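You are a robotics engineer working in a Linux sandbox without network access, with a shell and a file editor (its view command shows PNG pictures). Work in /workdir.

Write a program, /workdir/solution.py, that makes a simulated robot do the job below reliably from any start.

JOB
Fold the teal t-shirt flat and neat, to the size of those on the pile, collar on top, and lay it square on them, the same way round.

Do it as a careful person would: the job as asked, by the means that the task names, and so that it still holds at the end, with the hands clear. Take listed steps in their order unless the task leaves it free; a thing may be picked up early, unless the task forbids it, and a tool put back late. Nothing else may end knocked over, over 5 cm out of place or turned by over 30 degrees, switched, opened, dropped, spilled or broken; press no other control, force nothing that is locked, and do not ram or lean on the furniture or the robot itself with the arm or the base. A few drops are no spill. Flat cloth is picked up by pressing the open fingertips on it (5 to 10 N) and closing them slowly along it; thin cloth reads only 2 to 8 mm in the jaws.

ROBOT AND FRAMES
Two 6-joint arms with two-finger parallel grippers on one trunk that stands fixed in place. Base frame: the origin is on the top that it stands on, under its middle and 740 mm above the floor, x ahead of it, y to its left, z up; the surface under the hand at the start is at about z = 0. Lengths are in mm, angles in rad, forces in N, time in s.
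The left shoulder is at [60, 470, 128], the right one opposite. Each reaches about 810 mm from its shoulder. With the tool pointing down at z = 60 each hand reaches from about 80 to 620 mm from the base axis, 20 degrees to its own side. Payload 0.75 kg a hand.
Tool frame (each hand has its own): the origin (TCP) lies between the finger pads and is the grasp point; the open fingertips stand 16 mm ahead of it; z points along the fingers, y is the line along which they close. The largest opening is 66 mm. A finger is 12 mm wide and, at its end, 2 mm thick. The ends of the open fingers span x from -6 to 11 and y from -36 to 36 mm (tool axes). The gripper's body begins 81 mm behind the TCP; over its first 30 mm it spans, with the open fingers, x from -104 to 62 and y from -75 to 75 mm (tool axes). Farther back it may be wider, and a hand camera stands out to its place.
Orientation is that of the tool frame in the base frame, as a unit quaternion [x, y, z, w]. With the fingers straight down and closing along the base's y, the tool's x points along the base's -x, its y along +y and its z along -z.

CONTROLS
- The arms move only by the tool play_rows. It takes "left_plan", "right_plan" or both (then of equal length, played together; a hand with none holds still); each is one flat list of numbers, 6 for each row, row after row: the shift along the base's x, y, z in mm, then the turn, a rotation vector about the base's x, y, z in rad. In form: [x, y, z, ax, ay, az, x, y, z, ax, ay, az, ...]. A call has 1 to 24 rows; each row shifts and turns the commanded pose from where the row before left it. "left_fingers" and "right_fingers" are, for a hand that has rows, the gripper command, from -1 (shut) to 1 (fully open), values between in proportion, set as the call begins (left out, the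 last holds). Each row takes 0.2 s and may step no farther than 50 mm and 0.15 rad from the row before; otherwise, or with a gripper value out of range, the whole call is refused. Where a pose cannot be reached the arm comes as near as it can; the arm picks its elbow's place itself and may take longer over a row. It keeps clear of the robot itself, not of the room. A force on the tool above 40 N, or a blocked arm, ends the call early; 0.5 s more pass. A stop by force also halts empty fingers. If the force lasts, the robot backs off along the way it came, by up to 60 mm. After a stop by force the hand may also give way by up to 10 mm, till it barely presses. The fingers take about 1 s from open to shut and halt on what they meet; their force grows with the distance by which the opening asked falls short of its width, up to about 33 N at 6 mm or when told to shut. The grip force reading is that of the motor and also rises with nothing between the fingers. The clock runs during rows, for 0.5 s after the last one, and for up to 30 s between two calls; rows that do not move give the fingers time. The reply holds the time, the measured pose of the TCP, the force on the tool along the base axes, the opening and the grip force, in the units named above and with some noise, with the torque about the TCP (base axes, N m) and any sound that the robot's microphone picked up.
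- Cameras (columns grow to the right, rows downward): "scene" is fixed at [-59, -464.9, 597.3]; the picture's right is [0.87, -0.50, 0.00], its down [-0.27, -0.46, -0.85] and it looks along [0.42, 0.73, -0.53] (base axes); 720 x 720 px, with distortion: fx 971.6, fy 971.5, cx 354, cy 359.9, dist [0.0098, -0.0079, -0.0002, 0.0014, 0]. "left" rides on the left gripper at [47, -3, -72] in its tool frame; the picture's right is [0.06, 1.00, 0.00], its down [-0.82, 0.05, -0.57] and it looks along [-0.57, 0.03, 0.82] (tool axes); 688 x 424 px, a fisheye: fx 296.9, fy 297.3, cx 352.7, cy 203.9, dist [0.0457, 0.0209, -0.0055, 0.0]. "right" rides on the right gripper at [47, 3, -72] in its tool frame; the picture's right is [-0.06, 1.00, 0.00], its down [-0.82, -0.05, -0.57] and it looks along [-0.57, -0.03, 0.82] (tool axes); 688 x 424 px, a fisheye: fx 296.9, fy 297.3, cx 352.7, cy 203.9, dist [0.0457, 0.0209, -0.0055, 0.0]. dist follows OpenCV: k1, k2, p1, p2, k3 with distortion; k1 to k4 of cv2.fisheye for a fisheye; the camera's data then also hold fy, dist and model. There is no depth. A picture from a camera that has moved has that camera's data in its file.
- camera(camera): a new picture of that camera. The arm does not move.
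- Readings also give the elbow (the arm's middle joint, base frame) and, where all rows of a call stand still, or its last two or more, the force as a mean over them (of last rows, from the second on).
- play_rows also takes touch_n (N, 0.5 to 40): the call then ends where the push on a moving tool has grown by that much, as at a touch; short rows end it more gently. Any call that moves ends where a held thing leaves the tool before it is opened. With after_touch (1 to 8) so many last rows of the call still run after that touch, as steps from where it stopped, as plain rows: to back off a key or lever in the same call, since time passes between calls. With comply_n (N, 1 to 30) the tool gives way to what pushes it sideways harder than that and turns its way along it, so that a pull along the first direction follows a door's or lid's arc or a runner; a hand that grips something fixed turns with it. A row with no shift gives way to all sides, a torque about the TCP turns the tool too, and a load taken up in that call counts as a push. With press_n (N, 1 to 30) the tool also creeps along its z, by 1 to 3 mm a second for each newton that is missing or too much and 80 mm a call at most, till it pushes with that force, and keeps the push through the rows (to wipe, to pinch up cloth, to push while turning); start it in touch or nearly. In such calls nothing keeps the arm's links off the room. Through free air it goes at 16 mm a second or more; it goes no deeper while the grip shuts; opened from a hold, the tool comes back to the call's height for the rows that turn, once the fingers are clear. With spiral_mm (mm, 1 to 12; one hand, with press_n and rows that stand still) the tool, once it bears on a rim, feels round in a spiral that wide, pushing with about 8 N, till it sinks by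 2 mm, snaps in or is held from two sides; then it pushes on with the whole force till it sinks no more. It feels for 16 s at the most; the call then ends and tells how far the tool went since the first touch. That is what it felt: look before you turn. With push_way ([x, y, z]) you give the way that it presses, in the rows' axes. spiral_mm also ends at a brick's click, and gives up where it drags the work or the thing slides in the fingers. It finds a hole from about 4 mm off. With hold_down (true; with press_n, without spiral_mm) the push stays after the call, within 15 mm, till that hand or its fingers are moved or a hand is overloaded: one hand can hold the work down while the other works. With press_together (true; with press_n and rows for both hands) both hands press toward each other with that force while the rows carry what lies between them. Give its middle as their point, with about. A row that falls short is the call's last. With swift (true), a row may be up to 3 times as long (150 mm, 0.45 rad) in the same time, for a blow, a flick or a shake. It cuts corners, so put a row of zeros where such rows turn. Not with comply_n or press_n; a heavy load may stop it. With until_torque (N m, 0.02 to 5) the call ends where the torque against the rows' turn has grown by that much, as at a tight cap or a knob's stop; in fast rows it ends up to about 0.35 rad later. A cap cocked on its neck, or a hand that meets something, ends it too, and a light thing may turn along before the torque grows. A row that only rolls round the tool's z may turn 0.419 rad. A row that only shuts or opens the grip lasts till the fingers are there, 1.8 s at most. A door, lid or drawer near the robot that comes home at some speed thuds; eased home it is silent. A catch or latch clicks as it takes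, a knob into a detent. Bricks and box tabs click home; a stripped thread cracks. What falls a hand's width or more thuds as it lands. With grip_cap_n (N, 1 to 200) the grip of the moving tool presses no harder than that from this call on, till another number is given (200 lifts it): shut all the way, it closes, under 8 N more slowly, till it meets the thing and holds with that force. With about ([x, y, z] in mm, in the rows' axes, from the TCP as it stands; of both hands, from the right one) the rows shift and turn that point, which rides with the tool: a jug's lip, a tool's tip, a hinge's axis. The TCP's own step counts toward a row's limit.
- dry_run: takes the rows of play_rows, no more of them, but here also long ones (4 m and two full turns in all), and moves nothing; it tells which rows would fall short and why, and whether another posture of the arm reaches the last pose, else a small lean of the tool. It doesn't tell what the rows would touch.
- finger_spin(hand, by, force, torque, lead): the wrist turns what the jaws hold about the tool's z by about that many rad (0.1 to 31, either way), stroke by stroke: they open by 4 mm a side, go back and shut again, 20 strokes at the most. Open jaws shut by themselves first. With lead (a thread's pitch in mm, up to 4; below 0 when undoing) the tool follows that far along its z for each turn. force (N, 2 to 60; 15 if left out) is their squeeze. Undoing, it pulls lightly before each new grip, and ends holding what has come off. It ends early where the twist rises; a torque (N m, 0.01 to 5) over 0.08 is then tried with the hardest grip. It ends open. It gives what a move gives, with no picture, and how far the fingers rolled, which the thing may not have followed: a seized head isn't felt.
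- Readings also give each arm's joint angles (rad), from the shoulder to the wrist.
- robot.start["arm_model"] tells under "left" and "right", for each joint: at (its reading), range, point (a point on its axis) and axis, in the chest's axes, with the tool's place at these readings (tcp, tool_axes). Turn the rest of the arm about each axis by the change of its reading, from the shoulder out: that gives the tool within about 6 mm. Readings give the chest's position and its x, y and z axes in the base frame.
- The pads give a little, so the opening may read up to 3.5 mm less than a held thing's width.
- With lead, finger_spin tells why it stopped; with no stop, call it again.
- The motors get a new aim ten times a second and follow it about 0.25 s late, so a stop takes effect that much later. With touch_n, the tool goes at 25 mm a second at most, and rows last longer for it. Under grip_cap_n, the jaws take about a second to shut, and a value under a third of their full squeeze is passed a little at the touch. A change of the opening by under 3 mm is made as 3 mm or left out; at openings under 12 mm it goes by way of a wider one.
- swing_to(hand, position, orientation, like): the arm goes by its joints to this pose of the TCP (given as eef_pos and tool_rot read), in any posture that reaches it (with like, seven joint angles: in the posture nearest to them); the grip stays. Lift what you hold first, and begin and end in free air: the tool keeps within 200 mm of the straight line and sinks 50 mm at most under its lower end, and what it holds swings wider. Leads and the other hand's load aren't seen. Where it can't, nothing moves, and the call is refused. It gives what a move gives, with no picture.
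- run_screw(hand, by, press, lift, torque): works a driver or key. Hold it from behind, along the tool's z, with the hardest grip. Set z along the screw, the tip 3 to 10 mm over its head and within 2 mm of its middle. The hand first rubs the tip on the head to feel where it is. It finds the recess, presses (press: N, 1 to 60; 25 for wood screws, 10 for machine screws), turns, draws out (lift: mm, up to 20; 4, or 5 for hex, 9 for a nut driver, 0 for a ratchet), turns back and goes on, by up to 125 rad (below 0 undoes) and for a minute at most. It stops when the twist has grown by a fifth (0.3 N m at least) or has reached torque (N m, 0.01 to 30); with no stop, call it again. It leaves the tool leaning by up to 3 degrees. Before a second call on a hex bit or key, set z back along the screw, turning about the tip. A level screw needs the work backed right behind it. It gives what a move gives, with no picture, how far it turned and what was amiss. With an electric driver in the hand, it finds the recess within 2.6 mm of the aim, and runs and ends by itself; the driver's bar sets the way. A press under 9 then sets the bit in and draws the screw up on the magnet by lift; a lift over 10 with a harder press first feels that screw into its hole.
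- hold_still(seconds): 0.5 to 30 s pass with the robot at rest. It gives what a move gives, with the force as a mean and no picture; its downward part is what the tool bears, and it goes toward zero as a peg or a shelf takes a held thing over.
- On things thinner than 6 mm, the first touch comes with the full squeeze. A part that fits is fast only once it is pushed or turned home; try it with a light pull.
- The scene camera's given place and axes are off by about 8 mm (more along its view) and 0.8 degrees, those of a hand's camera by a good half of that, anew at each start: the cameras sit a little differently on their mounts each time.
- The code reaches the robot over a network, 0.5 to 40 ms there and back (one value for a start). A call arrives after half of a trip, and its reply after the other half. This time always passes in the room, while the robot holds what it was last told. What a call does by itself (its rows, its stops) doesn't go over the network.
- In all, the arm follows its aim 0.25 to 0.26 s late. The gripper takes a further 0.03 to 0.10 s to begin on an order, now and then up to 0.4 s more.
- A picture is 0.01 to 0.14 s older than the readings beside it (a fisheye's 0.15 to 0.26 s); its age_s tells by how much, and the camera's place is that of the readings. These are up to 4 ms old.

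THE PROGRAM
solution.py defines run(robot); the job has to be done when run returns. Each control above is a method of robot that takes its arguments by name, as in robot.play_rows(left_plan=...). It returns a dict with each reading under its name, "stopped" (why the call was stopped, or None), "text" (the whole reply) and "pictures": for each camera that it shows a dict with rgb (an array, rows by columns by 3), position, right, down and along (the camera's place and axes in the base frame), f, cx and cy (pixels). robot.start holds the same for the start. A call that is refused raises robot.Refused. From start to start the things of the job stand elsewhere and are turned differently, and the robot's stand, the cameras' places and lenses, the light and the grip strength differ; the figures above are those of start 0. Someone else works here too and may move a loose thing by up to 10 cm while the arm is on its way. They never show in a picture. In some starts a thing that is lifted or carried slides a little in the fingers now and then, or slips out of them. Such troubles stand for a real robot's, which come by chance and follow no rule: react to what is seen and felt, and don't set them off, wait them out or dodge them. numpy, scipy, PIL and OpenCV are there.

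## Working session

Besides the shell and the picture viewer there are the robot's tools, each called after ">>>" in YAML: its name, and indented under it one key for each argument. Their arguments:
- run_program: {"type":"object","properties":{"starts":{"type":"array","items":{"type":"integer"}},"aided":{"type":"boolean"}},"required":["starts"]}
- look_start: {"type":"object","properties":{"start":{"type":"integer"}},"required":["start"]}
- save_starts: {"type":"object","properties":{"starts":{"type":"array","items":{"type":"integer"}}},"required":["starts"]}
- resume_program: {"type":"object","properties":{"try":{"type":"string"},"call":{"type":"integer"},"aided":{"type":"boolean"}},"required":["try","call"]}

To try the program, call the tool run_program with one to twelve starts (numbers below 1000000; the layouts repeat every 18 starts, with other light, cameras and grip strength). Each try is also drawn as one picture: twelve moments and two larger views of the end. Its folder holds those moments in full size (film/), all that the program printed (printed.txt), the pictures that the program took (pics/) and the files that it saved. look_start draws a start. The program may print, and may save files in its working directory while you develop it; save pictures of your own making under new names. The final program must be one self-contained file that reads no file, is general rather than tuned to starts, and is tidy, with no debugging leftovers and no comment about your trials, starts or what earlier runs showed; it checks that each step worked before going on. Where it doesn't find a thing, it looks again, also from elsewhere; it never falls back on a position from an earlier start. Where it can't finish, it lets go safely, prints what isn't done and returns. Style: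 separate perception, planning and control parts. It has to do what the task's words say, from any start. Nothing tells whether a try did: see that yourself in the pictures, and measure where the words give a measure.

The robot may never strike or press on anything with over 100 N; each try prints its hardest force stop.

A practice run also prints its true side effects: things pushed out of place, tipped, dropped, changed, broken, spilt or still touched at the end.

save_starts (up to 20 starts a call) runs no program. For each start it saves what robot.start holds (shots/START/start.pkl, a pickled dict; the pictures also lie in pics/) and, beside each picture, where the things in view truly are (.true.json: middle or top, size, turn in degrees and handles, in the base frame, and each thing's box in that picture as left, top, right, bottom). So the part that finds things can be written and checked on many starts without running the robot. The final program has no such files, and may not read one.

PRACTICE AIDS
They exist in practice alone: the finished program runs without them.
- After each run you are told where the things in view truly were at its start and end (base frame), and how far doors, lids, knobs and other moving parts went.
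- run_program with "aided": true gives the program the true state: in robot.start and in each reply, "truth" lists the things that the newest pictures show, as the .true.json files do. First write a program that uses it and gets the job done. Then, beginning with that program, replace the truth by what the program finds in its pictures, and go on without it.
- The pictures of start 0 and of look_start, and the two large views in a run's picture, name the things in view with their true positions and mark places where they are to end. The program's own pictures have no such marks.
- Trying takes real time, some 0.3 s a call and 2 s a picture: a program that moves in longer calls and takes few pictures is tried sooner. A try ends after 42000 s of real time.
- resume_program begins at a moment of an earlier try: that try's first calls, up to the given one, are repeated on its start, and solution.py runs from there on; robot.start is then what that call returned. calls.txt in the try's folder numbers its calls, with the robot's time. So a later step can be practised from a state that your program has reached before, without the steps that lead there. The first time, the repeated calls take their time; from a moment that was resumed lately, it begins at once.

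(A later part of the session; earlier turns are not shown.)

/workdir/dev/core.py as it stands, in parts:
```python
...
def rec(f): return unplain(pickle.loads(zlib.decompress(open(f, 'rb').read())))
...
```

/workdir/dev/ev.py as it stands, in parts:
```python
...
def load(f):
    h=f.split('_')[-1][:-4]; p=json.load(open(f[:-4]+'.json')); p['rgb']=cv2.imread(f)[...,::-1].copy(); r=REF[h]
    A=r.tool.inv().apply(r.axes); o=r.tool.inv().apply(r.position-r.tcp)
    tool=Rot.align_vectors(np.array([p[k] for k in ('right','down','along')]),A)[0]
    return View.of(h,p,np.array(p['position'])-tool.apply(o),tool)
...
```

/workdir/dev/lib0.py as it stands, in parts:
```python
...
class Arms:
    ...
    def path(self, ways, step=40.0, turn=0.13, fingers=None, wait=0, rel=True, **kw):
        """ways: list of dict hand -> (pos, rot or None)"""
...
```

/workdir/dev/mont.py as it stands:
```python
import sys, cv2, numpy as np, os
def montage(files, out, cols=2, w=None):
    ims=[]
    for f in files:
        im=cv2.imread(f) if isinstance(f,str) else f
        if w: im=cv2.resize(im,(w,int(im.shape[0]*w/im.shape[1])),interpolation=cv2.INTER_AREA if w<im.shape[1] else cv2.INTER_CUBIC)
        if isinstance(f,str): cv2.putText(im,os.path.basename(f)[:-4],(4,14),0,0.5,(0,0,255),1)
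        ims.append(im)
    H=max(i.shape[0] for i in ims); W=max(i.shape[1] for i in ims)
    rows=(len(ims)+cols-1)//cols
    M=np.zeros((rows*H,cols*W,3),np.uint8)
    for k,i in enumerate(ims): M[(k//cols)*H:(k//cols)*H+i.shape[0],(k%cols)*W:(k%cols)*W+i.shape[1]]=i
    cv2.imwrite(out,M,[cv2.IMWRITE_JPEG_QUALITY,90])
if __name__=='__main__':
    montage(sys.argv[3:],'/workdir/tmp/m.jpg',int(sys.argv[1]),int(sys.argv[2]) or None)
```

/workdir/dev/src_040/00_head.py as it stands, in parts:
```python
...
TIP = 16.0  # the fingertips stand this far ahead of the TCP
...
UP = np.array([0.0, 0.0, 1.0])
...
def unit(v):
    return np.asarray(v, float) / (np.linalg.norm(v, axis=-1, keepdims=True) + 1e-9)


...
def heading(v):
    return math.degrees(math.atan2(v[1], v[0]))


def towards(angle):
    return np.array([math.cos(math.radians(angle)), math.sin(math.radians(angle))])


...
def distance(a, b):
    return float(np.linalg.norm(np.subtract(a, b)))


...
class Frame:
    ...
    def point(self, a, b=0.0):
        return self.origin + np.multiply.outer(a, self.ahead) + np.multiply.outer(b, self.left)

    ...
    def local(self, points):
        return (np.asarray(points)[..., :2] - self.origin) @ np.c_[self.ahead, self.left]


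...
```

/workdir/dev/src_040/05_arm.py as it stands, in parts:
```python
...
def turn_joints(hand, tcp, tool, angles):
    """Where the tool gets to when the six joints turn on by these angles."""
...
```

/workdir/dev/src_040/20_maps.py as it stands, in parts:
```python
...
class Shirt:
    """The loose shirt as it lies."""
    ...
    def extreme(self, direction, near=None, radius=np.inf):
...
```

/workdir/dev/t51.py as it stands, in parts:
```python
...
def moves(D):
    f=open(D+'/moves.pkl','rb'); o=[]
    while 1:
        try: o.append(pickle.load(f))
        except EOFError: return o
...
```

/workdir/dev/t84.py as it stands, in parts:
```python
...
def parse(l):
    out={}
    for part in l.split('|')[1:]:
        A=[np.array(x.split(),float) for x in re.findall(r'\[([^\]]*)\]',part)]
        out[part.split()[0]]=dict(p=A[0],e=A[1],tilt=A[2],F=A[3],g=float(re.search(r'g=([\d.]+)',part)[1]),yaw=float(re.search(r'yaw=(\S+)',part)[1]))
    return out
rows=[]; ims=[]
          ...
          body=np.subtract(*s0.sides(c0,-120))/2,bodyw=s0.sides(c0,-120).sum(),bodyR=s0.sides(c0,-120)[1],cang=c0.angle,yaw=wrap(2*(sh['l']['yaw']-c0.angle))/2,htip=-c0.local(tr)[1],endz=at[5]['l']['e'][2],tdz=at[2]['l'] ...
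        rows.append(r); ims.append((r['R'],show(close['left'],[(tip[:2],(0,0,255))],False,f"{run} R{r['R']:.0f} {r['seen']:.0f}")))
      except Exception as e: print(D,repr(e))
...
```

View /workdir/tmp/m.jpg

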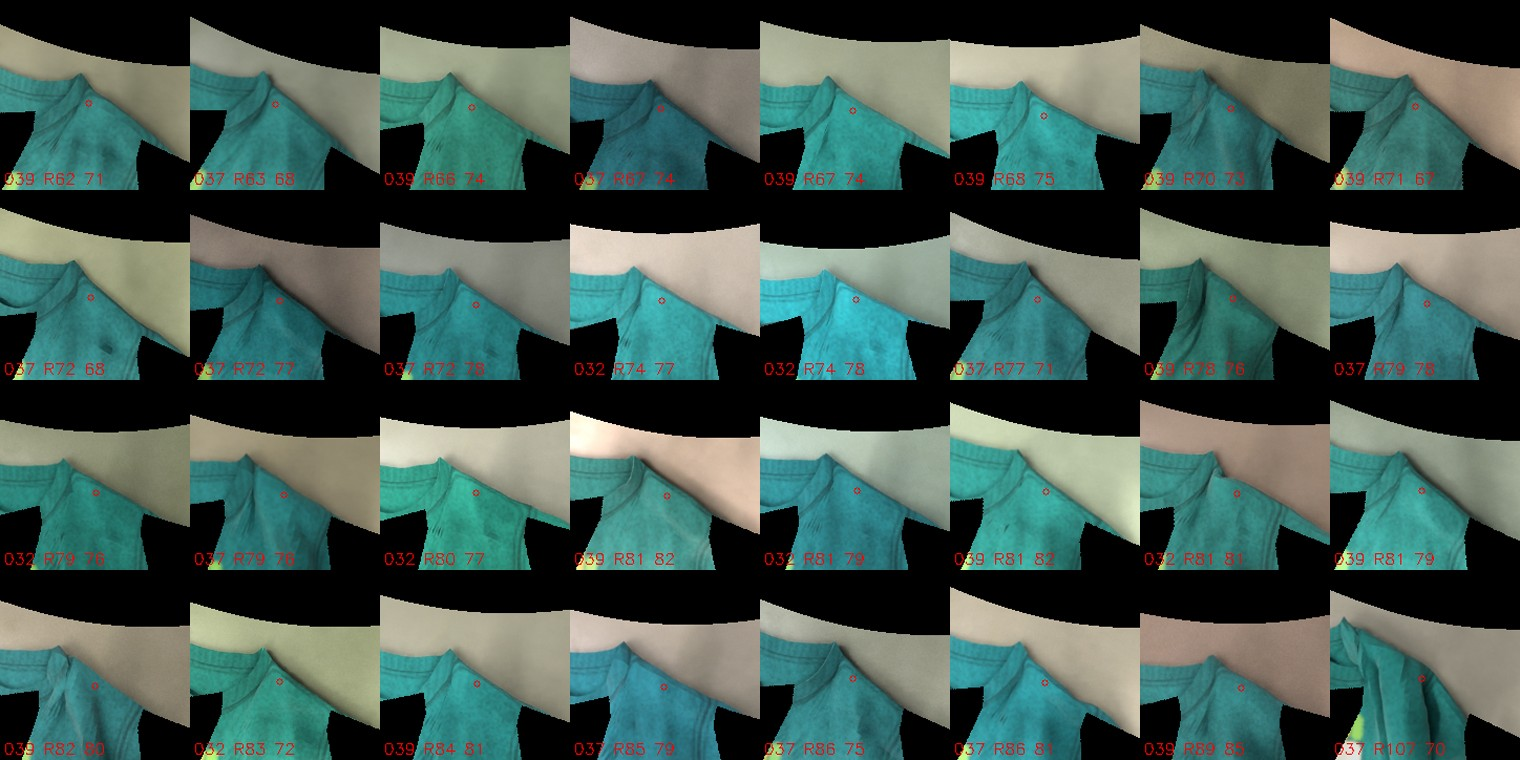

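```bash
cd /workdir/dev; python3 - <<'E'
s=open('t84.py').read()
s=s.replace("        rows.append(r);","""        C=Shirt(close['left'],close['left'].cloth); pk=C.extreme(towards(c0.angle-5),c0.point(110,-55),40); pk0=s0.extreme(towards(c0.angle-5),c0.point(110,-55),40)
        rel=c0.local(tip)-c0.local(pk); rela=c0.local(g['left'].centre)-c0.local(pk); sl=unit(g['left'].point-pk)
        r.update(pkb=-c0.local(pk)[1],pka=c0.local(pk)[0],pk0b=-c0.local(pk0)[1],pk0a=c0.local(pk0)[0],relb=-rel[1],rela=rel[0],dist=np.linalg.norm(rel),along=(tip[:2]-pk)@sl,aimb=-rela[1],aima=rela[0],aimal=(g['left'].centre-pk)@sl,ptd=distance(g['left'].point,pk),eb=r['tip']-r['aim'],ea=rel[0]-rela[0],slope=heading(sl)-c0.angle)
        if r['R']>100: continue
        rows.append(r);""")
s+="\npickle.dump(rows,open('/workdir/tmp/j.pkl','wb'))\n"
open('t84.py','w').write(s)
E
python3 t84.py 016 017 018 019 032 037 039 | cut -c1-100
```

```text
83
R        78.3   6.4 R r 1.00 k 1.00 L r-0.54 k-0.51 W r 0.24 k 0.25 Rh r 0.36 k 0.42
L        79.0   6.1 R r-0.54 k-0.57 L r 1.00 k 1.00 W r 0.57 k 0.61 Rh r-0.19 k-0.23
W       162.1   6.6 R r 0.24 k 0.24 L r 0.57 k 0.53 W r 1.00 k 1.00 Rh r 0.12 k 0.14
Rh       73.2   7.4 R r 0.36 k 0.31 L r-0.19 k-0.15 W r 0.12 k 0.11 Rh r 1.00 k 1.00
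aim      74.7   1.5 R r 0.36 k 1.54 L r 0.08 k 0.32 W r 0.49 k 2.13 Rh r 0.34 k 1.67
tip      75.7   3.4 R r 0.66 k 1.26 L r-0.41 k-0.74 W r 0.18 k 0.35 Rh r 0.25 k 0.55
seen     78.2   3.8 R r 0.66 k 1.11 L r-0.34 k-0.55 W r 0.24 k 0.41 Rh r 0.20 k 0.40
ahead    75.6   5.1 R r-0.43 k-0.55 L r 0.32 k 0.39 W r-0.07 k-0.09 Rh r 0.21 k 0.32
gap       4.3   0.6 R r-0.20 k-2.11 L r 0.00 k 0.02 W r-0.25 k-2.67 Rh r-0.04 k-0.52
rgap      5.0   1.0 R r 0.02 k 0.15 L r-0.01 k-0.05 W r 0.09 k 0.58 Rh r-0.08 k-0.55
body      4.8   5.1 R r-0.03 k-0.03 L r-0.00 k-0.00 W r-0.02 k-0.03 Rh r-0.58 k-0.83
bodyw   319.6   3.5 R r 0.16 k 0.30 L r-0.16 k-0.27 W r-0.07 k-0.13 Rh r 0.35 k 0.74
bodyR   155.0   6.2 R r 0.07 k 0.07 L r-0.04 k-0.04 W r 0.00 k 0.00 Rh r 0.58 k 0.69
cang     -8.4   4.8 R r 0.15 k 0.20 L r-0.12 k-0.15 W r 0.06 k 0.09 Rh r 0.04 k 0.06
yaw      -0.9   1.3 R r 0.02 k 0.08 L r-0.05 k-0.23 W r-0.18 k-0.92 Rh r 0.43 k 2.45
htip     68.2   7.6 R r 0.29 k 0.24 L r-0.22 k-0.18 W r-0.05 k-0.04 Rh r 0.70 k 0.69
endz     -2.9   1.7 R r 0.30 k 1.12 L r-0.30 k-1.08 W r-0.10 k-0.37 Rh r 0.16 k 0.69
tdz       0.2   2.7 R r 0.00 k 0.01 L r 0.03 k 0.06 W r 0.09 k 0.23 Rh r-0.04 k-0.10
z3       -1.8   2.4 R r 0.02 k 0.07 L r-0.02 k-0.05 W r-0.06 k-0.16 Rh r 0.11 k 0.34
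y3       -1.5   1.4 R r 0.11 k 0.47 L r 0.09 k 0.36 W r 0.26 k 1.16 Rh r 0.19 k 0.97
rz3      -1.3   1.8 R r 0.19 k 0.68 L r-0.11 k-0.38 W r 0.08 k 0.31 Rh r 0.06 k 0.24
ry3      -0.1   1.4 R r 0.03 k 0.13 L r 0.03 k 0.12 W r 0.13 k 0.65 Rh r 0.04 k 0.21
pw      177.8   0.8 R r 0.16 k 1.28 L r-0.03 k-0.24 W r 0.23 k 1.85 Rh r-0.17 k-1.56
pkb      45.2   5.9 R r-0.26 k-0.28 L r 0.23 k 0.23 W r 0.08 k 0.10 Rh r 0.32 k 0.41
pka     106.4   3.3 R r-0.24 k-0.47 L r 0.32 k 0.58 W r 0.07 k 0.14 Rh r 0.23 k 0.52
pk0b     47.4   5.3 R r-0.21 k-0.25 L r 0.25 k 0.29 W r 0.16 k 0.20 Rh r 0.35 k 0.49
pk0a    107.5   2.8 R r-0.01 k-0.03 L r 0.22 k 0.48 W r 0.17 k 0.39 Rh r 0.37 k 0.97
relb     30.5   7.0 R r 0.54 k 0.49 L r-0.39 k-0.34 W r 0.02 k 0.01 Rh r-0.15 k-0.16
rela    -30.9   3.1 R r-0.45 k-0.94 L r 0.19 k 0.38 W r-0.18 k-0.39 Rh r 0.10 k 0.25
dist     43.6   6.6 R r 0.55 k 0.54 L r-0.35 k-0.33 W r 0.07 k 0.07 Rh r-0.15 k-0.17
along    41.0   6.7 R r 0.54 k 0.52 L r-0.34 k-0.31 W r 0.06 k 0.06 Rh r-0.16 k-0.18
aimb     29.5   5.9 R r 0.35 k 0.39 L r-0.21 k-0.22 W r 0.04 k 0.05 Rh r-0.23 k-0.30
aima    -31.4   2.3 R r-0.08 k-0.21 L r-0.16 k-0.43 W r-0.16 k-0.47 Rh r 0.21 k 0.70
aimal    40.4   5.4 R r 0.29 k 0.34 L r-0.10 k-0.11 W r 0.08 k 0.10 Rh r-0.27 k-0.37
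ptd      33.1   5.9 R r 0.32 k 0.35 L r-0.15 k-0.16 W r 0.07 k 0.08 Rh r-0.28 k-0.34
eb        1.0   2.8 R r 0.60 k 1.39 L r-0.54 k-1.18 W r-0.05 k-0.12 Rh r 0.11 k 0.30
ea        0.5   2.7 R r-0.46 k-1.11 L r 0.35 k 0.81 W r-0.07 k-0.18 Rh r-0.06 k-0.17
slope  -116.2   4.3 R r 0.35 k 0.53 L r-0.36 k-0.52 W r-0.06 k-0.09 Rh r-0.00 k-0.01
```

```bash
cd /workdir/dev; cat > t85.py <<'E'
import pickle,numpy as np
np.set_printoptions(suppress=True,precision=2,linewidth=170)
rows=pickle.load(open('/workdir/tmp/j.pkl','rb'))
def cen(k): 
    v=np.array([r[k] for r in rows]); g=np.array([r['run'] for r in rows])
    for x in set(g): v[g==x]-=v[g==x].mean()
    return v
for r in rows: r['lop']=(r['L']-r['R'])/2; r['sh']=r['seen']-r['tip']
def fit(y,X):
    A=np.array([cen(x) for x in X.split()]).T; k=np.linalg.lstsq(A,cen(y),rcond=None)[0]; res=cen(y)-A@k
    print(y,X,k,'+-',res.std()*np.sqrt(np.diag(np.linalg.inv(A.T@A))),'sd',cen(y).std().round(1),'->',res.std().round(1))
for y in ('R','lop'):
  fit(y,'aim eb'); fit(y,'aim eb ea'); fit(y,'aim eb pkb'); fit(y,'aim eb pk0b sh'); fit(y,'aim eb ea pk0b sh htip gap'); fit(y,'aim eb pk0b sh body')
fit('W','aim y3 z3 rz3 ry3 gap'); fit('Rh','htip body eb')
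L=np.array([int(r['s'].lstrip('start'))%18 for r in rows]); 
for k in ('eb','ea','R'): v=cen(k); print(k,[round(v[L==l].mean()) for l in range(18) if (L==l).any()])
E
python3 t85.py; cat > t86.py <<'E'
exec(open('core.py').read())
import re
out={}
for run in sys.argv[1:]:
  for D in sorted(glob.glob(f'/workdir/runs/{run}_start*')):
    fs=sorted(glob.glob(D+'/*_aim.pkl'))
    if not fs: continue
    off={h:m.offsets for h,m in rec(fs[0])['mounts'].items()}
    M=[]
    with open(D+'/moves.pkl','rb') as f:
        try:
            while 1: M.append(pickle.load(f))
        except EOFError: pass
    T={m[2]['t']:i for i,m in enumerate(M)}; prev=''
    for l in open(D+'/log.txt'):
        if l[1:9]==' pressed' and prev[1:5]==' aim' and l[0] in 'JK':
            i=T[float(re.search(r't=([\d.]+)',l)[1])]
            for part in l.split('|')[1:]:
                h={'l':'left','r':'right'}[part.split()[0]]; A=[np.array(x.split(),float) for x in re.findall(r'\[([^\]]*)\]',part)]
                def tip(k):
                    r=M[k][2]; tcp,tool=turn_joints(h,np.array(r[h+'_eef_pos'],float),Rot.from_quat(r[h+'_tool_rot']),off[h]); return tcp+TIP*tool.apply(UP)
                aim=tip(i)-A[1]; out.setdefault(l[0]+h,[]).append(np.concatenate([tip(k)-aim for k in (i-3,i-2,i-1,i,i+1)]))
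        if l[0]!=' ': prev=l
for k,v in out.items(): v=np.array(v); print(k,len(v)); print(v.mean(0).reshape(-1,3).tolist().__repr__() if 0 else v.mean(0)); print(v.std(0))
pickle.dump(out,open('/workdir/tmp/e.pkl','wb'))
E
python3 t86.py 017 018 019 032 037 039
```

```text
R aim eb [1.19 1.29] +- [0.35 0.19] sd 6.4 -> 4.8
R aim eb ea [ 1.13  1.07 -0.49] +- [0.34 0.21 0.22] sd 6.4 -> 4.7
R aim eb pkb [ 1.35  1.19 -0.24] +- [0.34 0.19 0.09] sd 6.4 -> 4.6
R aim eb pk0b sh [ 1.38  1.21 -0.26  0.57] +- [0.34 0.18 0.1  0.29] sd 6.4 -> 4.5
R aim eb ea pk0b sh htip gap [ 0.94  0.94 -0.31 -0.36  0.57  0.25 -1.11] +- [0.33 0.2  0.23 0.1  0.31 0.07 0.78] sd 6.4 -> 4.2
R aim eb pk0b sh body [ 1.34  1.17 -0.55  0.62 -0.4 ] +- [0.32 0.18 0.14 0.27 0.14] sd 6.4 -> 4.3
lop aim eb [-0.27 -1.26] +- [0.3  0.17] sd 5.5 -> 4.1
lop aim eb ea [-0.22 -1.08  0.41] +- [0.3  0.18 0.19] sd 5.5 -> 4.0
lop aim eb pkb [-0.39 -1.19  0.18] +- [0.3  0.16 0.08] sd 5.5 -> 4.0
lop aim eb pk0b sh [-0.44 -1.19  0.22 -0.22] +- [0.3  0.16 0.08 0.25] sd 5.5 -> 4.0
lop aim eb ea pk0b sh htip gap [ 0.01 -0.89  0.43  0.33 -0.15 -0.26  0.22] +- [0.28 0.17 0.19 0.08 0.26 0.06 0.66] sd 5.5 -> 3.5
lop aim eb pk0b sh body [-0.4  -1.14  0.52 -0.27  0.41] +- [0.28 0.15 0.12 0.24 0.12] sd 5.5 -> 3.7
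W aim y3 z3 rz3 ry3 gap [ 2.08  1.18 -0.01  0.23  0.49 -2.02] +- [0.4  0.4  0.25 0.37 0.49 0.97] sd 6.6 -> 5.2
Rh htip body eb [ 0.57 -0.22  0.07] +- [0.12 0.17 0.21] sd 7.4 -> 5.3
eb [0, -3, 2, 3, 3, -3, 0, -4, -3, 1, 2, 2, 2, 2, 1, 0, -1, -2]
ea [1, 1, -1, -5, -2, 2, 0, 1, 0, 2, -1, -1, 0, -4, 0, 2, 1, 1]
R [-1, -8, 4, 5, 5, -1, -1, -5, 1, 0, 6, 2, -1, 4, 5, -1, -6, -8]
Jleft 83
[-20.7   1.4  60.5  -1.6  -1.   26.   -0.2  -0.5   8.6   1.7  -2.1   2.6   4.7  -1.4   2.4]
[7.5 3.  3.5 1.2 1.3 3.2 0.9 1.1 2.5 0.9 1.1 1.5 1.3 1.8 1.5]
Jright 83
[ 8.   0.1 65.8  0.4  0.2 26.5 -0.4 -0.3  8.4 -0.5  1.6  1.3 -0.6  2.1  1.2]
[7.8 2.5 1.8 1.7 1.  1.9 0.9 0.8 1.3 0.9 0.8 1.1 1.  1.  1.2]
Kleft 70
[-5.7 42.1 47.2 -1.4  2.4 23.9  1.8 -1.7 10.8  3.6 -4.   9.2  4.2 -5.   9.1]
[2.2 4.1 1.7 0.9 0.9 1.  0.8 0.8 1.1 0.7 0.8 1.5 1.2 1.1 1.5]
Kright 70
[-0.4 -2.2 66.8 -0.4  0.6 26.7 -0.4  0.1  8.7  1.2  2.7  3.2  4.2  3.   2.9]
[2.3 2.6 1.8 1.2 1.1 4.2 0.7 0.8 1.7 0.8 0.7 1.4 2.  1.5 1.4]
```

```bash
cd /workdir/dev; cat >> t85.py <<'E'
print()
for r in rows: r['dpk']=r['pk0b']-r['pkb']; r['dpa']=r['pk0a']-r['pka']
for k in ('dpk','sh','eb','htip','body','pk0b'): print(k,cen(k).std().round(1),end='; ')
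print(); print(np.corrcoef([cen(k) for k in ('dpk','sh','eb','htip','body','pk0b')]))
for y in ('R','lop'):
  fit(y,'aim eb dpk'); fit(y,'aim eb dpk pk0b'); fit(y,'aim eb dpk pk0b body'); fit(y,'aim eb dpk pk0b htip'); fit(y,'aim eb dpk pk0b htip slope dpa ea gap')
E
python3 t85.py | sed -n '/^$/,$p'
```

```text
dpk 2.0; sh 1.7; eb 2.8; htip 7.6; body 5.1; pk0b 5.3; 
[[ 1.    0.71  0.15 -0.2   0.16 -0.12]
 [ 0.71  1.   -0.   -0.18  0.03  0.02]
 [ 0.15 -0.    1.    0.15  0.03 -0.12]
 [-0.2  -0.18  0.15  1.   -0.73  0.37]
 [ 0.16  0.03  0.03 -0.73  1.   -0.74]
 [-0.12  0.02 -0.12  0.37 -0.74  1.  ]]
R aim eb dpk [1.15 1.26 0.3 ] +- [0.35 0.19 0.27] sd 6.4 -> 4.8
R aim eb dpk pk0b [ 1.35  1.19  0.22 -0.24] +- [0.35 0.19 0.26 0.1 ] sd 6.4 -> 4.6
R aim eb dpk pk0b body [ 1.3   1.14  0.3  -0.53 -0.4 ] +- [0.33 0.18 0.25 0.14 0.14] sd 6.4 -> 4.4
R aim eb dpk pk0b htip [ 1.02  1.09  0.41 -0.34  0.22] +- [0.35 0.18 0.26 0.1  0.08] sd 6.4 -> 4.4
R aim eb dpk pk0b htip slope dpa ea gap [ 0.85  0.98  0.38 -0.32  0.26 -0.16  1.13  0.   -1.11] +- [0.33 0.19 0.29 0.1  0.07 0.16 0.35 0.28 0.76] sd 6.4 -> 4.0
lop aim eb dpk [-0.27 -1.26 -0.03] +- [0.3  0.17 0.24] sd 5.5 -> 4.1
lop aim eb dpk pk0b [-0.45 -1.2   0.04  0.22] +- [0.3  0.16 0.23 0.09] sd 5.5 -> 4.0
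lop aim eb dpk pk0b body [-0.39 -1.14 -0.05  0.51  0.4 ] +- [0.28 0.15 0.22 0.12 0.12] sd 5.5 -> 3.8
lop aim eb dpk pk0b htip [-0.08 -1.08 -0.17  0.32 -0.24] +- [0.3  0.15 0.22 0.08 0.06] sd 5.5 -> 3.7
lop aim eb dpk pk0b htip slope dpa ea gap [ 0.06 -0.9   0.12  0.26 -0.25 -0.1  -0.49  0.22  0.36] +- [0.28 0.16 0.25 0.09 0.06 0.14 0.3  0.24 0.65] sd 5.5 -> 3.4
```

```bash
cd /workdir/dev; grep -n -A28 "^def plan_unstack" src_013/35_handlings.py; grep -n -i -B2 -A8 unstack src_013/48_job.py | head -60; grep -h "^U" ../runs/013_start*/log.txt | cut -c1-230 | head -14; grep -h "^J aim" ../runs/0{19,32,39}_start*/log.txt | sed 's/.*shift=//' | tr '\n' ' ' | sed 's/differs=\[[^]]*\]//g'; echo; grep -h "^K aim" ../runs/0{19,32,39}_start*/log.txt | sed 's/.*shift=//' | tr '\n' ' ' | sed 's/differs=\[[^]]*\]//g'; cat e24.py; cat pick.py; cat ed.py
```

```text
185:def plan_unstacking(room, chest):
186-    """Takes the shirt off the pile by its shoulders and lays it out on the table again."""
187-    pile, length = room.pile, BODY_LENGTH - 25
188-    top = pile.top + FOLDED_HEIGHT - room.table
189-    grasps = {h: Grasp(chest.point(pile.length / 2 - 32, side * 66), side * chest.left, chest.angle, 30, 0, 'spot', 30, lean, top)
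190-              for (h, side), lean in zip(SIDES.items(), (35, 0))}
191-    hold = Hold.of(grasps, room)
192-    place = choose_place(room, [(30, 0), (30, 110), (-length, HALF_BODY), (-length, 0)],
193-                         both_hands(0, hold.half, 10) + both_hands(-length, hold.half, length),
194-                         np.arange(-25, 1, 2.5), [('left', -140, -75), ('right', 130 - length, -75)])
195-    start, goal = hold.frame.point(-40), place.point(-220)
196-    lift = [hold.over(Frame(start + part * (goal - start), hold.frame.angle), 0, top + height)
197-            for part, height in ((0, 110), (0.15, 220), (0.5, length))]
198-    lift += hold.along(place, [(30 - length, top + length), (-length, length + 15)])
199-    lay = hold.along(place, [(45 - length, length - 35), (-200, 190), (-20, 35), (0, 12)])
200-    yield Handling('unstack', grasps, 1, [(lift, 30), (lay, 28)])
201-
202-
203-def plan_drag(room, shirt):
204-    """Draws a shirt that lies out of reach towards the middle, with one hand."""
205-    way = TABLE_MIDDLE - shirt.points.mean(0)
206-    spot = shirt.lobe(shirt.extreme(unit(way)))
207-    for hand in sorted(HANDS, key=lambda h: distance(spot, SHOULDER[h][:2])):
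208-        ways = [{hand: Way(np.r_[spot + part * way, room.table + 30])} for part in (0.6, 1.2)]
209-        yield Handling('drag', {hand: Grasp(spot, unit(way), 90, 40, 0, 'spot', 45)}, 1, [(ways, 25)])
210-
211-
212-def plan_next(room, shirt, tolerance):
213-    """The handling that brings the shirt on from how it lies; a strip is stacked if it is true within tolerance."""
32-            self.missing = None
33-            return True
34:        plan = choose_plan(self.room, plan_unstacking(self.room, chest or pile.frame))
35-        if not plan or self.done.count('stack') == MOST_STACKINGS:
36-            return True
37-        self.carry_out(plan)
38-        return False
39-
40-    def carry_out(self, plan, shirt=None):
41-        self.worker.handle(plan, shirt)
42-        self.done.append(plan.handling.name)
U pressed t=257.3 w=1542 | l [163 -87  75] e=[ 1.2 -0.8 -4.3] yaw=-82 tilt=[  6 -37] g=29.7 F=[ 0 -1  2] | r [ 182 -218   75] e=[-0.9 -0.1 -2.7] yaw=-82 tilt=[0 1] g=30.0 F=[0 2 4]
U shut t=263.8 w=1680 | l [163 -87  75] e=[  1.3  -4.5 -41.8] yaw=-82 tilt=[  6 -38] g=0.6 F=[ 0 -1  7] | r [ 182 -218   75] e=[ -1.1   1.9 -42.3] yaw=-82 tilt=[0 1] g=0.0 F=[-1  1  7]
U pressed t=269.2 w=1756 | l [163 -87  75] e=[-1.5 -1.   8. ] yaw=-82 tilt=[  5 -37] g=29.7 F=[ 0 -2  3] | r [ 182 -218   75] e=[ 0.4  2.8 -3.1] yaw=-82 tilt=[1 1] g=30.0 F=[0 2 3]
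U shut t=271.3 w=1763 | l [163 -87  75] e=[-0.5 -1.2 -7.7] yaw=-82 tilt=[  6 -38] g=0.0 F=[ 0 -1  4] | r [ 182 -218   75] e=[  0.1   2.9 -21. ] yaw=-82 tilt=[1 1] g=0.0 F=[1 1 3]
U pressed t=276.7 w=1801 | l [163 -87  75] e=[ 1.8 -0.4  3.9] yaw=-82 tilt=[  6 -37] g=30.0 F=[-1  0  2] | r [ 182 -218   75] e=[ 0.4  2.2 -8.8] yaw=-81 tilt=[0 1] g=30.0 F=[1 2 3]
U shut t=278.8 w=1820 | l [163 -87  75] e=[  2.7  -0.2 -20. ] yaw=-81 tilt=[  6 -37] g=0.0 F=[ 0 -1  2] | r [ 182 -218   75] e=[  1.    2.  -32.4] yaw=-81 tilt=[1 1] g=0.0 F=[0 1 3]
U at t=279.9 w=1836 | l [166 -88  80] e=[-1.   1.4 -9.2] yaw=-82 tilt=[  6 -35] g=0.0 F=[-1 -1 -4] | r [ 183 -216   68] e=[-1.4 -0.7 -3.5] yaw=-82 tilt=[0 0] g=0.0 F=[ 0  0 -5]
U pressed t=307.5 w=1866 | l [169 -83  75] e=[-0.6 -0.5 -7.4] yaw=-82 tilt=[  6 -36] g=30.0 F=[ 1 -2  3] | r [ 187 -214   75] e=[-1.4  0.6 -4. ] yaw=-82 tilt=[0 0] g=30.0 F=[0 2 3]
U shut t=309.7 w=1890 | l [169 -83  75] e=[ -1.2  -0.1 -24.9] yaw=-82 tilt=[  5 -36] g=0.0 F=[ 1 -1  2] | r [ 187 -214   75] e=[ -1.5   0.4 -19.2] yaw=-82 tilt=[0 0] g=0.0 F=[0 0 3]
U pressed t=315.0 w=1925 | l [169 -83  75] e=[ 1.9 -0.4  8. ] yaw=-82 tilt=[  6 -37] g=30.0 F=[ 0 -2  3] | r [ 187 -214   75] e=[ 1.1  1.2 -3.9] yaw=-82 tilt=[0 1] g=30.0 F=[0 1 2]
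U shut t=317.1 w=1931 | l [169 -83  75] e=[  1.6  -0.7 -10.6] yaw=-81 tilt=[  6 -37] g=0.0 F=[0 0 3] | r [ 187 -214   75] e=[  0.7   0.9 -21.9] yaw=-81 tilt=[0 1] g=0.0 F=[2 1 3]
U pressed t=322.3 w=1958 | l [169 -83  75] e=[ 0.3 -1.7  3.1] yaw=-82 tilt=[  5 -38] g=30.0 F=[ 0 -1  3] | r [ 187 -214   75] e=[ 0.9  1.5 -7.2] yaw=-82 tilt=[1 1] g=30.0 F=[0 0 3]
U shut t=324.4 w=1968 | l [169 -83  75] e=[  0.4  -1.9 -19.8] yaw=-82 tilt=[  5 -38] g=0.0 F=[ 0 -2  2] | r [ 187 -214   75] e=[ -0.2   1.9 -30.6] yaw=-82 tilt=[1 1] g=0.0 F=[0 2 3]
U at t=325.7 w=1981 | l [169 -85  81] e=[  1.6   3.3 -10. ] yaw=-82 tilt=[  5 -36] g=0.0 F=[ 1 -2 -4] | r [ 187 -212   70] e=[-0.7 -1.9 -2.7] yaw=-82 tilt=[0 0] g=0.0 F=[-1  0 -4]
[-2.  2.  1. -2.]  [-3.  2.  0. -5.]  [-1.  2. -2. -3.]  [ 0.  2. -2.  0.]  [ 0. -1.  1. -1.]  [0. 2. 3. 2.]  [-2.  4.  2.  1.]  [-2.  7.  3.  4.]  [-3.  1.  1.  1.]  [-2.  5. -1.  1.]  [-1.  1.  1.  7.]  [-4.  4.  1. -1.]  [-3.  1.  2.  0.]  [-3.  5.  1.  2.]  [-3.  2.  0.  0.]  [ 0.  4.  2. -1.]  [-3.  4.  1.  2.]  [-1.  5.  1.  3.]  [-3.  2.  0. 12.]  [-3.  0.  0. 11.]  [ 0.  3.  0. -2.]  [-7.  4.  0. -2.]  [ 0. -1.  1.  0.]  [-3.  1.  2.  0.]  [-1.  4.  0.  0.]  [-1.  3.  1. -2.]  [-2.  2.  2.  2.]  [-4.  2. -1.  1.]  [-4.  1.  0. -2.]  [-3.  2.  1.  0.]  [-2. -1.  0. -3.]  [-2.  4.  0. -3.]  [ 0.  1. -2.  1.]  [ 2.  2. -2.  1.]  [-5.  2.  1.  2.]  [-3.  0.  0.  1.]  [ 1.  5. -2. -2.]  [ 1.  3. -2. -1.]  [1. 1. 0. 0.]  [-3.  4. -1. -2.]  [-3.  3.  0.  0.]  [ 0.  2.  0. -3.]  [-5.  5.  2. -4.]  [ 1.  5. -2.  1.]  [-2.  2.  2.  1.]  [-4.  2.  1. -2.]  [-4.  4.  0. -2.]  [-1.  5. -1. -2.]  
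[ 8. -4.  3. -3.]  [15. -2.  0. -5.]  [  9. -10.  -2.  -2.]  [ 7. -3.  2. -3.]  [11. -1.  2.  0.]  [ 4.  2.  3. -2.]  [ 5. -2. -2.  1.]  [11. -2.  2. -4.]  [ 7. -1.  4.  0.]  [ 7. -6.  2.  0.]  [ 0. -2.  3. -2.]  [ 7. -7.  3. -3.]  [ 9. -4.  0. -2.]  [ 6. -2.  0. -3.]  [ 9. -5.  0.  0.]  [ 6. -1.  2. -3.]  [10. -2.  0. -1.]  [ 7. -6.  2. -3.]  [7. 4. 2. 1.]  [ 4.  2. -3.  1.]  [ 7.  3.  1. -4.]  [ 5.  0.  1. -2.]  [ 4.  0. -1. -7.]  [ 5.  3.  2. -1.]  [7. 1. 1. 3.]  [7. 2. 2. 2.]  [ 9. -4.  0. -3.]  [ 7. -2.  3.  2.]  [ 7. -5. -1. -2.]  [12. -4. -2. -2.]  [12. -1.  3. -6.]  [ 6. -2. -1. -4.]  [10. -1. -1.  1.]  [13.  0.  4. -1.]  [ 6. -4.  3. -2.]  [ 5. -1. -1. -1.]  
FAULTS = {0: ('A', 2, ['left']), 1: ('A', 2, ['left', 'right']), 2: ('B', 2, ['left']), 3: ('B', 2, ['right']),
          4: ('J', 2, ['left']), 5: ('J', 2, ['right']), 6: ('J', 4, ['right']), 7: ('J', 3, ['left']),
          8: ('K', 2, ['right']), 11: ('K', 3, ['left']), 12: ('K', 4, ['right']), 14: ('K', 2, ['left', 'right'])}
class W24(Logged):
    fault = None
    def note(self, what, *data):
        super().note(what, *data)
        if what == 'at' and self.fault and self.fault[:2] == (self.stage, self.legs):
            hands, self.fault = self.fault[2], None
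            self.arms.stand(hands, 3, 30); self.arms.stand(hands, 2, 0)
            log('FAULT', [self.arms.gap(h) for h in HANDS])
def run(robot):
    W = W24(robot)
    n = LAYOUT[min(LAYOUT, key=lambda q: distance(q, W.own()['centre'][:2]))] if W.own() else 0
    W.fault = FAULTS.get(n); print(W.fault)
    job = LoggedJob(W)
    job.run()
    print(''.join(STAGES[d] for d in job.history))
import random,sys,glob
used={int(f.split('start')[1]) for f in glob.glob('/workdir/runs/*_start*')}
print([next(n for n in iter(lambda:random.randrange(1000,55000)*18+int(l),0) if n not in used) for l in sys.argv[1:]])
def sub(p,*pairs):
    p='/workdir/dev/'+p; s=open(p).read()
    for a,b in pairs:
        assert a in s,(p,a)
        s=s.replace(a,b)
    open(p,'w').write(s)
def between(p,a,b,new):
    p='/workdir/dev/'+p; s=open(p).read(); i=s.index(a); j=s.index(b,i) if b else len(s)
    open(p,'w').write(s[:i]+new+s[j:])
```

```bash
cd /workdir/dev; python3 - <<'E'
s=open('t84.py').read()
s=s.replace("        if r['R']>100: continue","""        pr=parse([l for l in L if l.startswith('J pressed') and '| l' in l][-1])['l']
        r.update(used=-(sh['l']['p'][:2]-g['left'].centre)@c0.left,hand=-sh['l']['e'][:2]@c0.left,slide=-(sh['l']['e']-pr['e'])[:2]@c0.left,slidea=(sh['l']['e']-pr['e'])[:2]@c0.ahead,useda=(sh['l']['p'][:2]-g['left'].centre)@c0.ahead,ty=sh['l']['tilt']@c0.left,tx=sh['l']['tilt']@c0.ahead,py=tip[1],px=tip[0])
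        if r['R']>100: continue""")
open('t84.py','w').write(s)
E
python3 t84.py 016 017 018 019 032 037 039 | cut -c1-100 | tail -9; cat >> t85.py <<'E'
print('==')
for y in ('R','lop'):
  fit(y,'aim used hand'); fit(y,'aim used hand slide'); fit(y,'aim used hand sh ty');  fit(y,'aim used hand pk0b body'); fit(y,'aim used hand pk0b body py px useda')
E
python3 t85.py | sed -n '/^==/,$p'
```

```text
used      0.0   1.6 R r 0.46 k 1.92 L r-0.48 k-1.86 W r-0.10 k-0.41 Rh r 0.17 k 0.79
hand      1.0   1.9 R r 0.51 k 1.74 L r-0.40 k-1.31 W r 0.01 k 0.02 Rh r 0.03 k 0.13
slide    -1.0   1.6 R r 0.35 k 1.41 L r-0.24 k-0.93 W r 0.06 k 0.25 Rh r 0.06 k 0.26
slidea    2.6   0.7 R r-0.06 k-0.57 L r 0.20 k 1.69 W r 0.19 k 1.78 Rh r 0.08 k 0.84
useda    -4.1   2.2 R r-0.54 k-1.55 L r 0.40 k 1.09 W r-0.08 k-0.25 Rh r-0.11 k-0.36
ty       -1.2   0.8 R r-0.21 k-1.69 L r 0.05 k 0.37 W r-0.27 k-2.29 Rh r 0.22 k 2.05
tx       26.5   7.3 R r 0.18 k 0.16 L r-0.22 k-0.18 W r-0.04 k-0.04 Rh r 0.00 k 0.00
py      -22.5  23.6 R r-0.16 k-0.04 L r 0.20 k 0.05 W r 0.04 k 0.01 Rh r 0.05 k 0.01
px      479.7   7.6 R r-0.24 k-0.20 L r 0.00 k 0.00 W r-0.27 k-0.23 Rh r-0.19 k-0.18
==
R aim used hand [1.19 1.27 1.3 ] +- [0.35 0.36 0.3 ] sd 6.4 -> 4.8
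R aim used hand slide [ 1.22  1.2   1.99 -0.94] +- [0.35 0.36 0.54 0.62] sd 6.4 -> 4.8
R aim used hand sh ty [1.2  1.3  1.33 0.56 0.32] +- [0.35 0.36 0.32 0.3  0.74] sd 6.4 -> 4.7
R aim used hand pk0b body [ 1.35  1.24  1.11 -0.53 -0.38] +- [0.33 0.34 0.29 0.14 0.14] sd 6.4 -> 4.4
R aim used hand pk0b body py px useda [ 1.29  0.84  1.08 -0.51 -0.37  0.04 -0.01 -0.92] +- [0.3  0.33 0.28 0.13 0.13 0.02 0.06 0.24] sd 6.4 -> 4.0
lop aim used hand [-0.26 -1.43 -1.13] +- [0.3  0.31 0.26] sd 5.5 -> 4.1
lop aim used hand slide [-0.29 -1.36 -1.81  0.93] +- [0.3  0.31 0.46 0.53] sd 5.5 -> 4.1
lop aim used hand sh ty [-0.3  -1.43 -1.2  -0.23 -0.46] +- [0.3  0.31 0.28 0.26 0.64] sd 5.5 -> 4.1
lop aim used hand pk0b body [-0.41 -1.39 -0.95  0.52  0.39] +- [0.28 0.28 0.24 0.12 0.12] sd 5.5 -> 3.7
lop aim used hand pk0b body py px useda [-0.36 -1.03 -0.94  0.5   0.4  -0.03 -0.06  0.79] +- [0.26 0.28 0.23 0.11 0.11 0.02 0.05 0.2 ] sd 5.5 -> 3.4
```

```bash
cd /workdir/dev; for r in 016 017 018 019 032; do echo $r $(ls ../runs/${r}_start*/*K_scene*.jpg 2>/dev/null| wc -l); done; grep -n scenes e1[6-9].py e2*.py | head; cat > t87.py <<'E'
__name__='x'; exec(open('t79.py').read()); import glob,sys
sys.path.insert(0,'.'); from mont import montage
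ims=[]
for r in sorted([r for r in R if r['run'] in sys.argv[1:]],key=lambda r:r['pa']):
    for f in sorted(glob.glob(f"/workdir/runs/{r['run']}_start{r['s']}/*K_scene*.jpg"))[:1]:
        im=cv2.imread(f); cv2.putText(im,f"L{r['L']} pa{r['pa']:.0f} top{r['topmid']:.0f} h{r['hmid']:.0f}",(10,40),0,1.3,(0,0,255),2); ims.append(im)
montage(ims,'/workdir/tmp/m.jpg',6,260)
E
python3 t87.py 018 019 032
```

```text
016 12
017 12
018 11
019 12
032 11
e16.py:6:    W = Logged(robot); W.scenes = 'K3'
e17.py:5:    W = Logged(robot); W.scenes = 'K3'
e18.py:6:    W = Logged(robot); W.scenes = 'K3'
e19.py:18:    W = Logged(robot); W.scenes = 'K3 Z2'
e22.py:26:    W = Logged(robot); W.scenes = 'K3'
```

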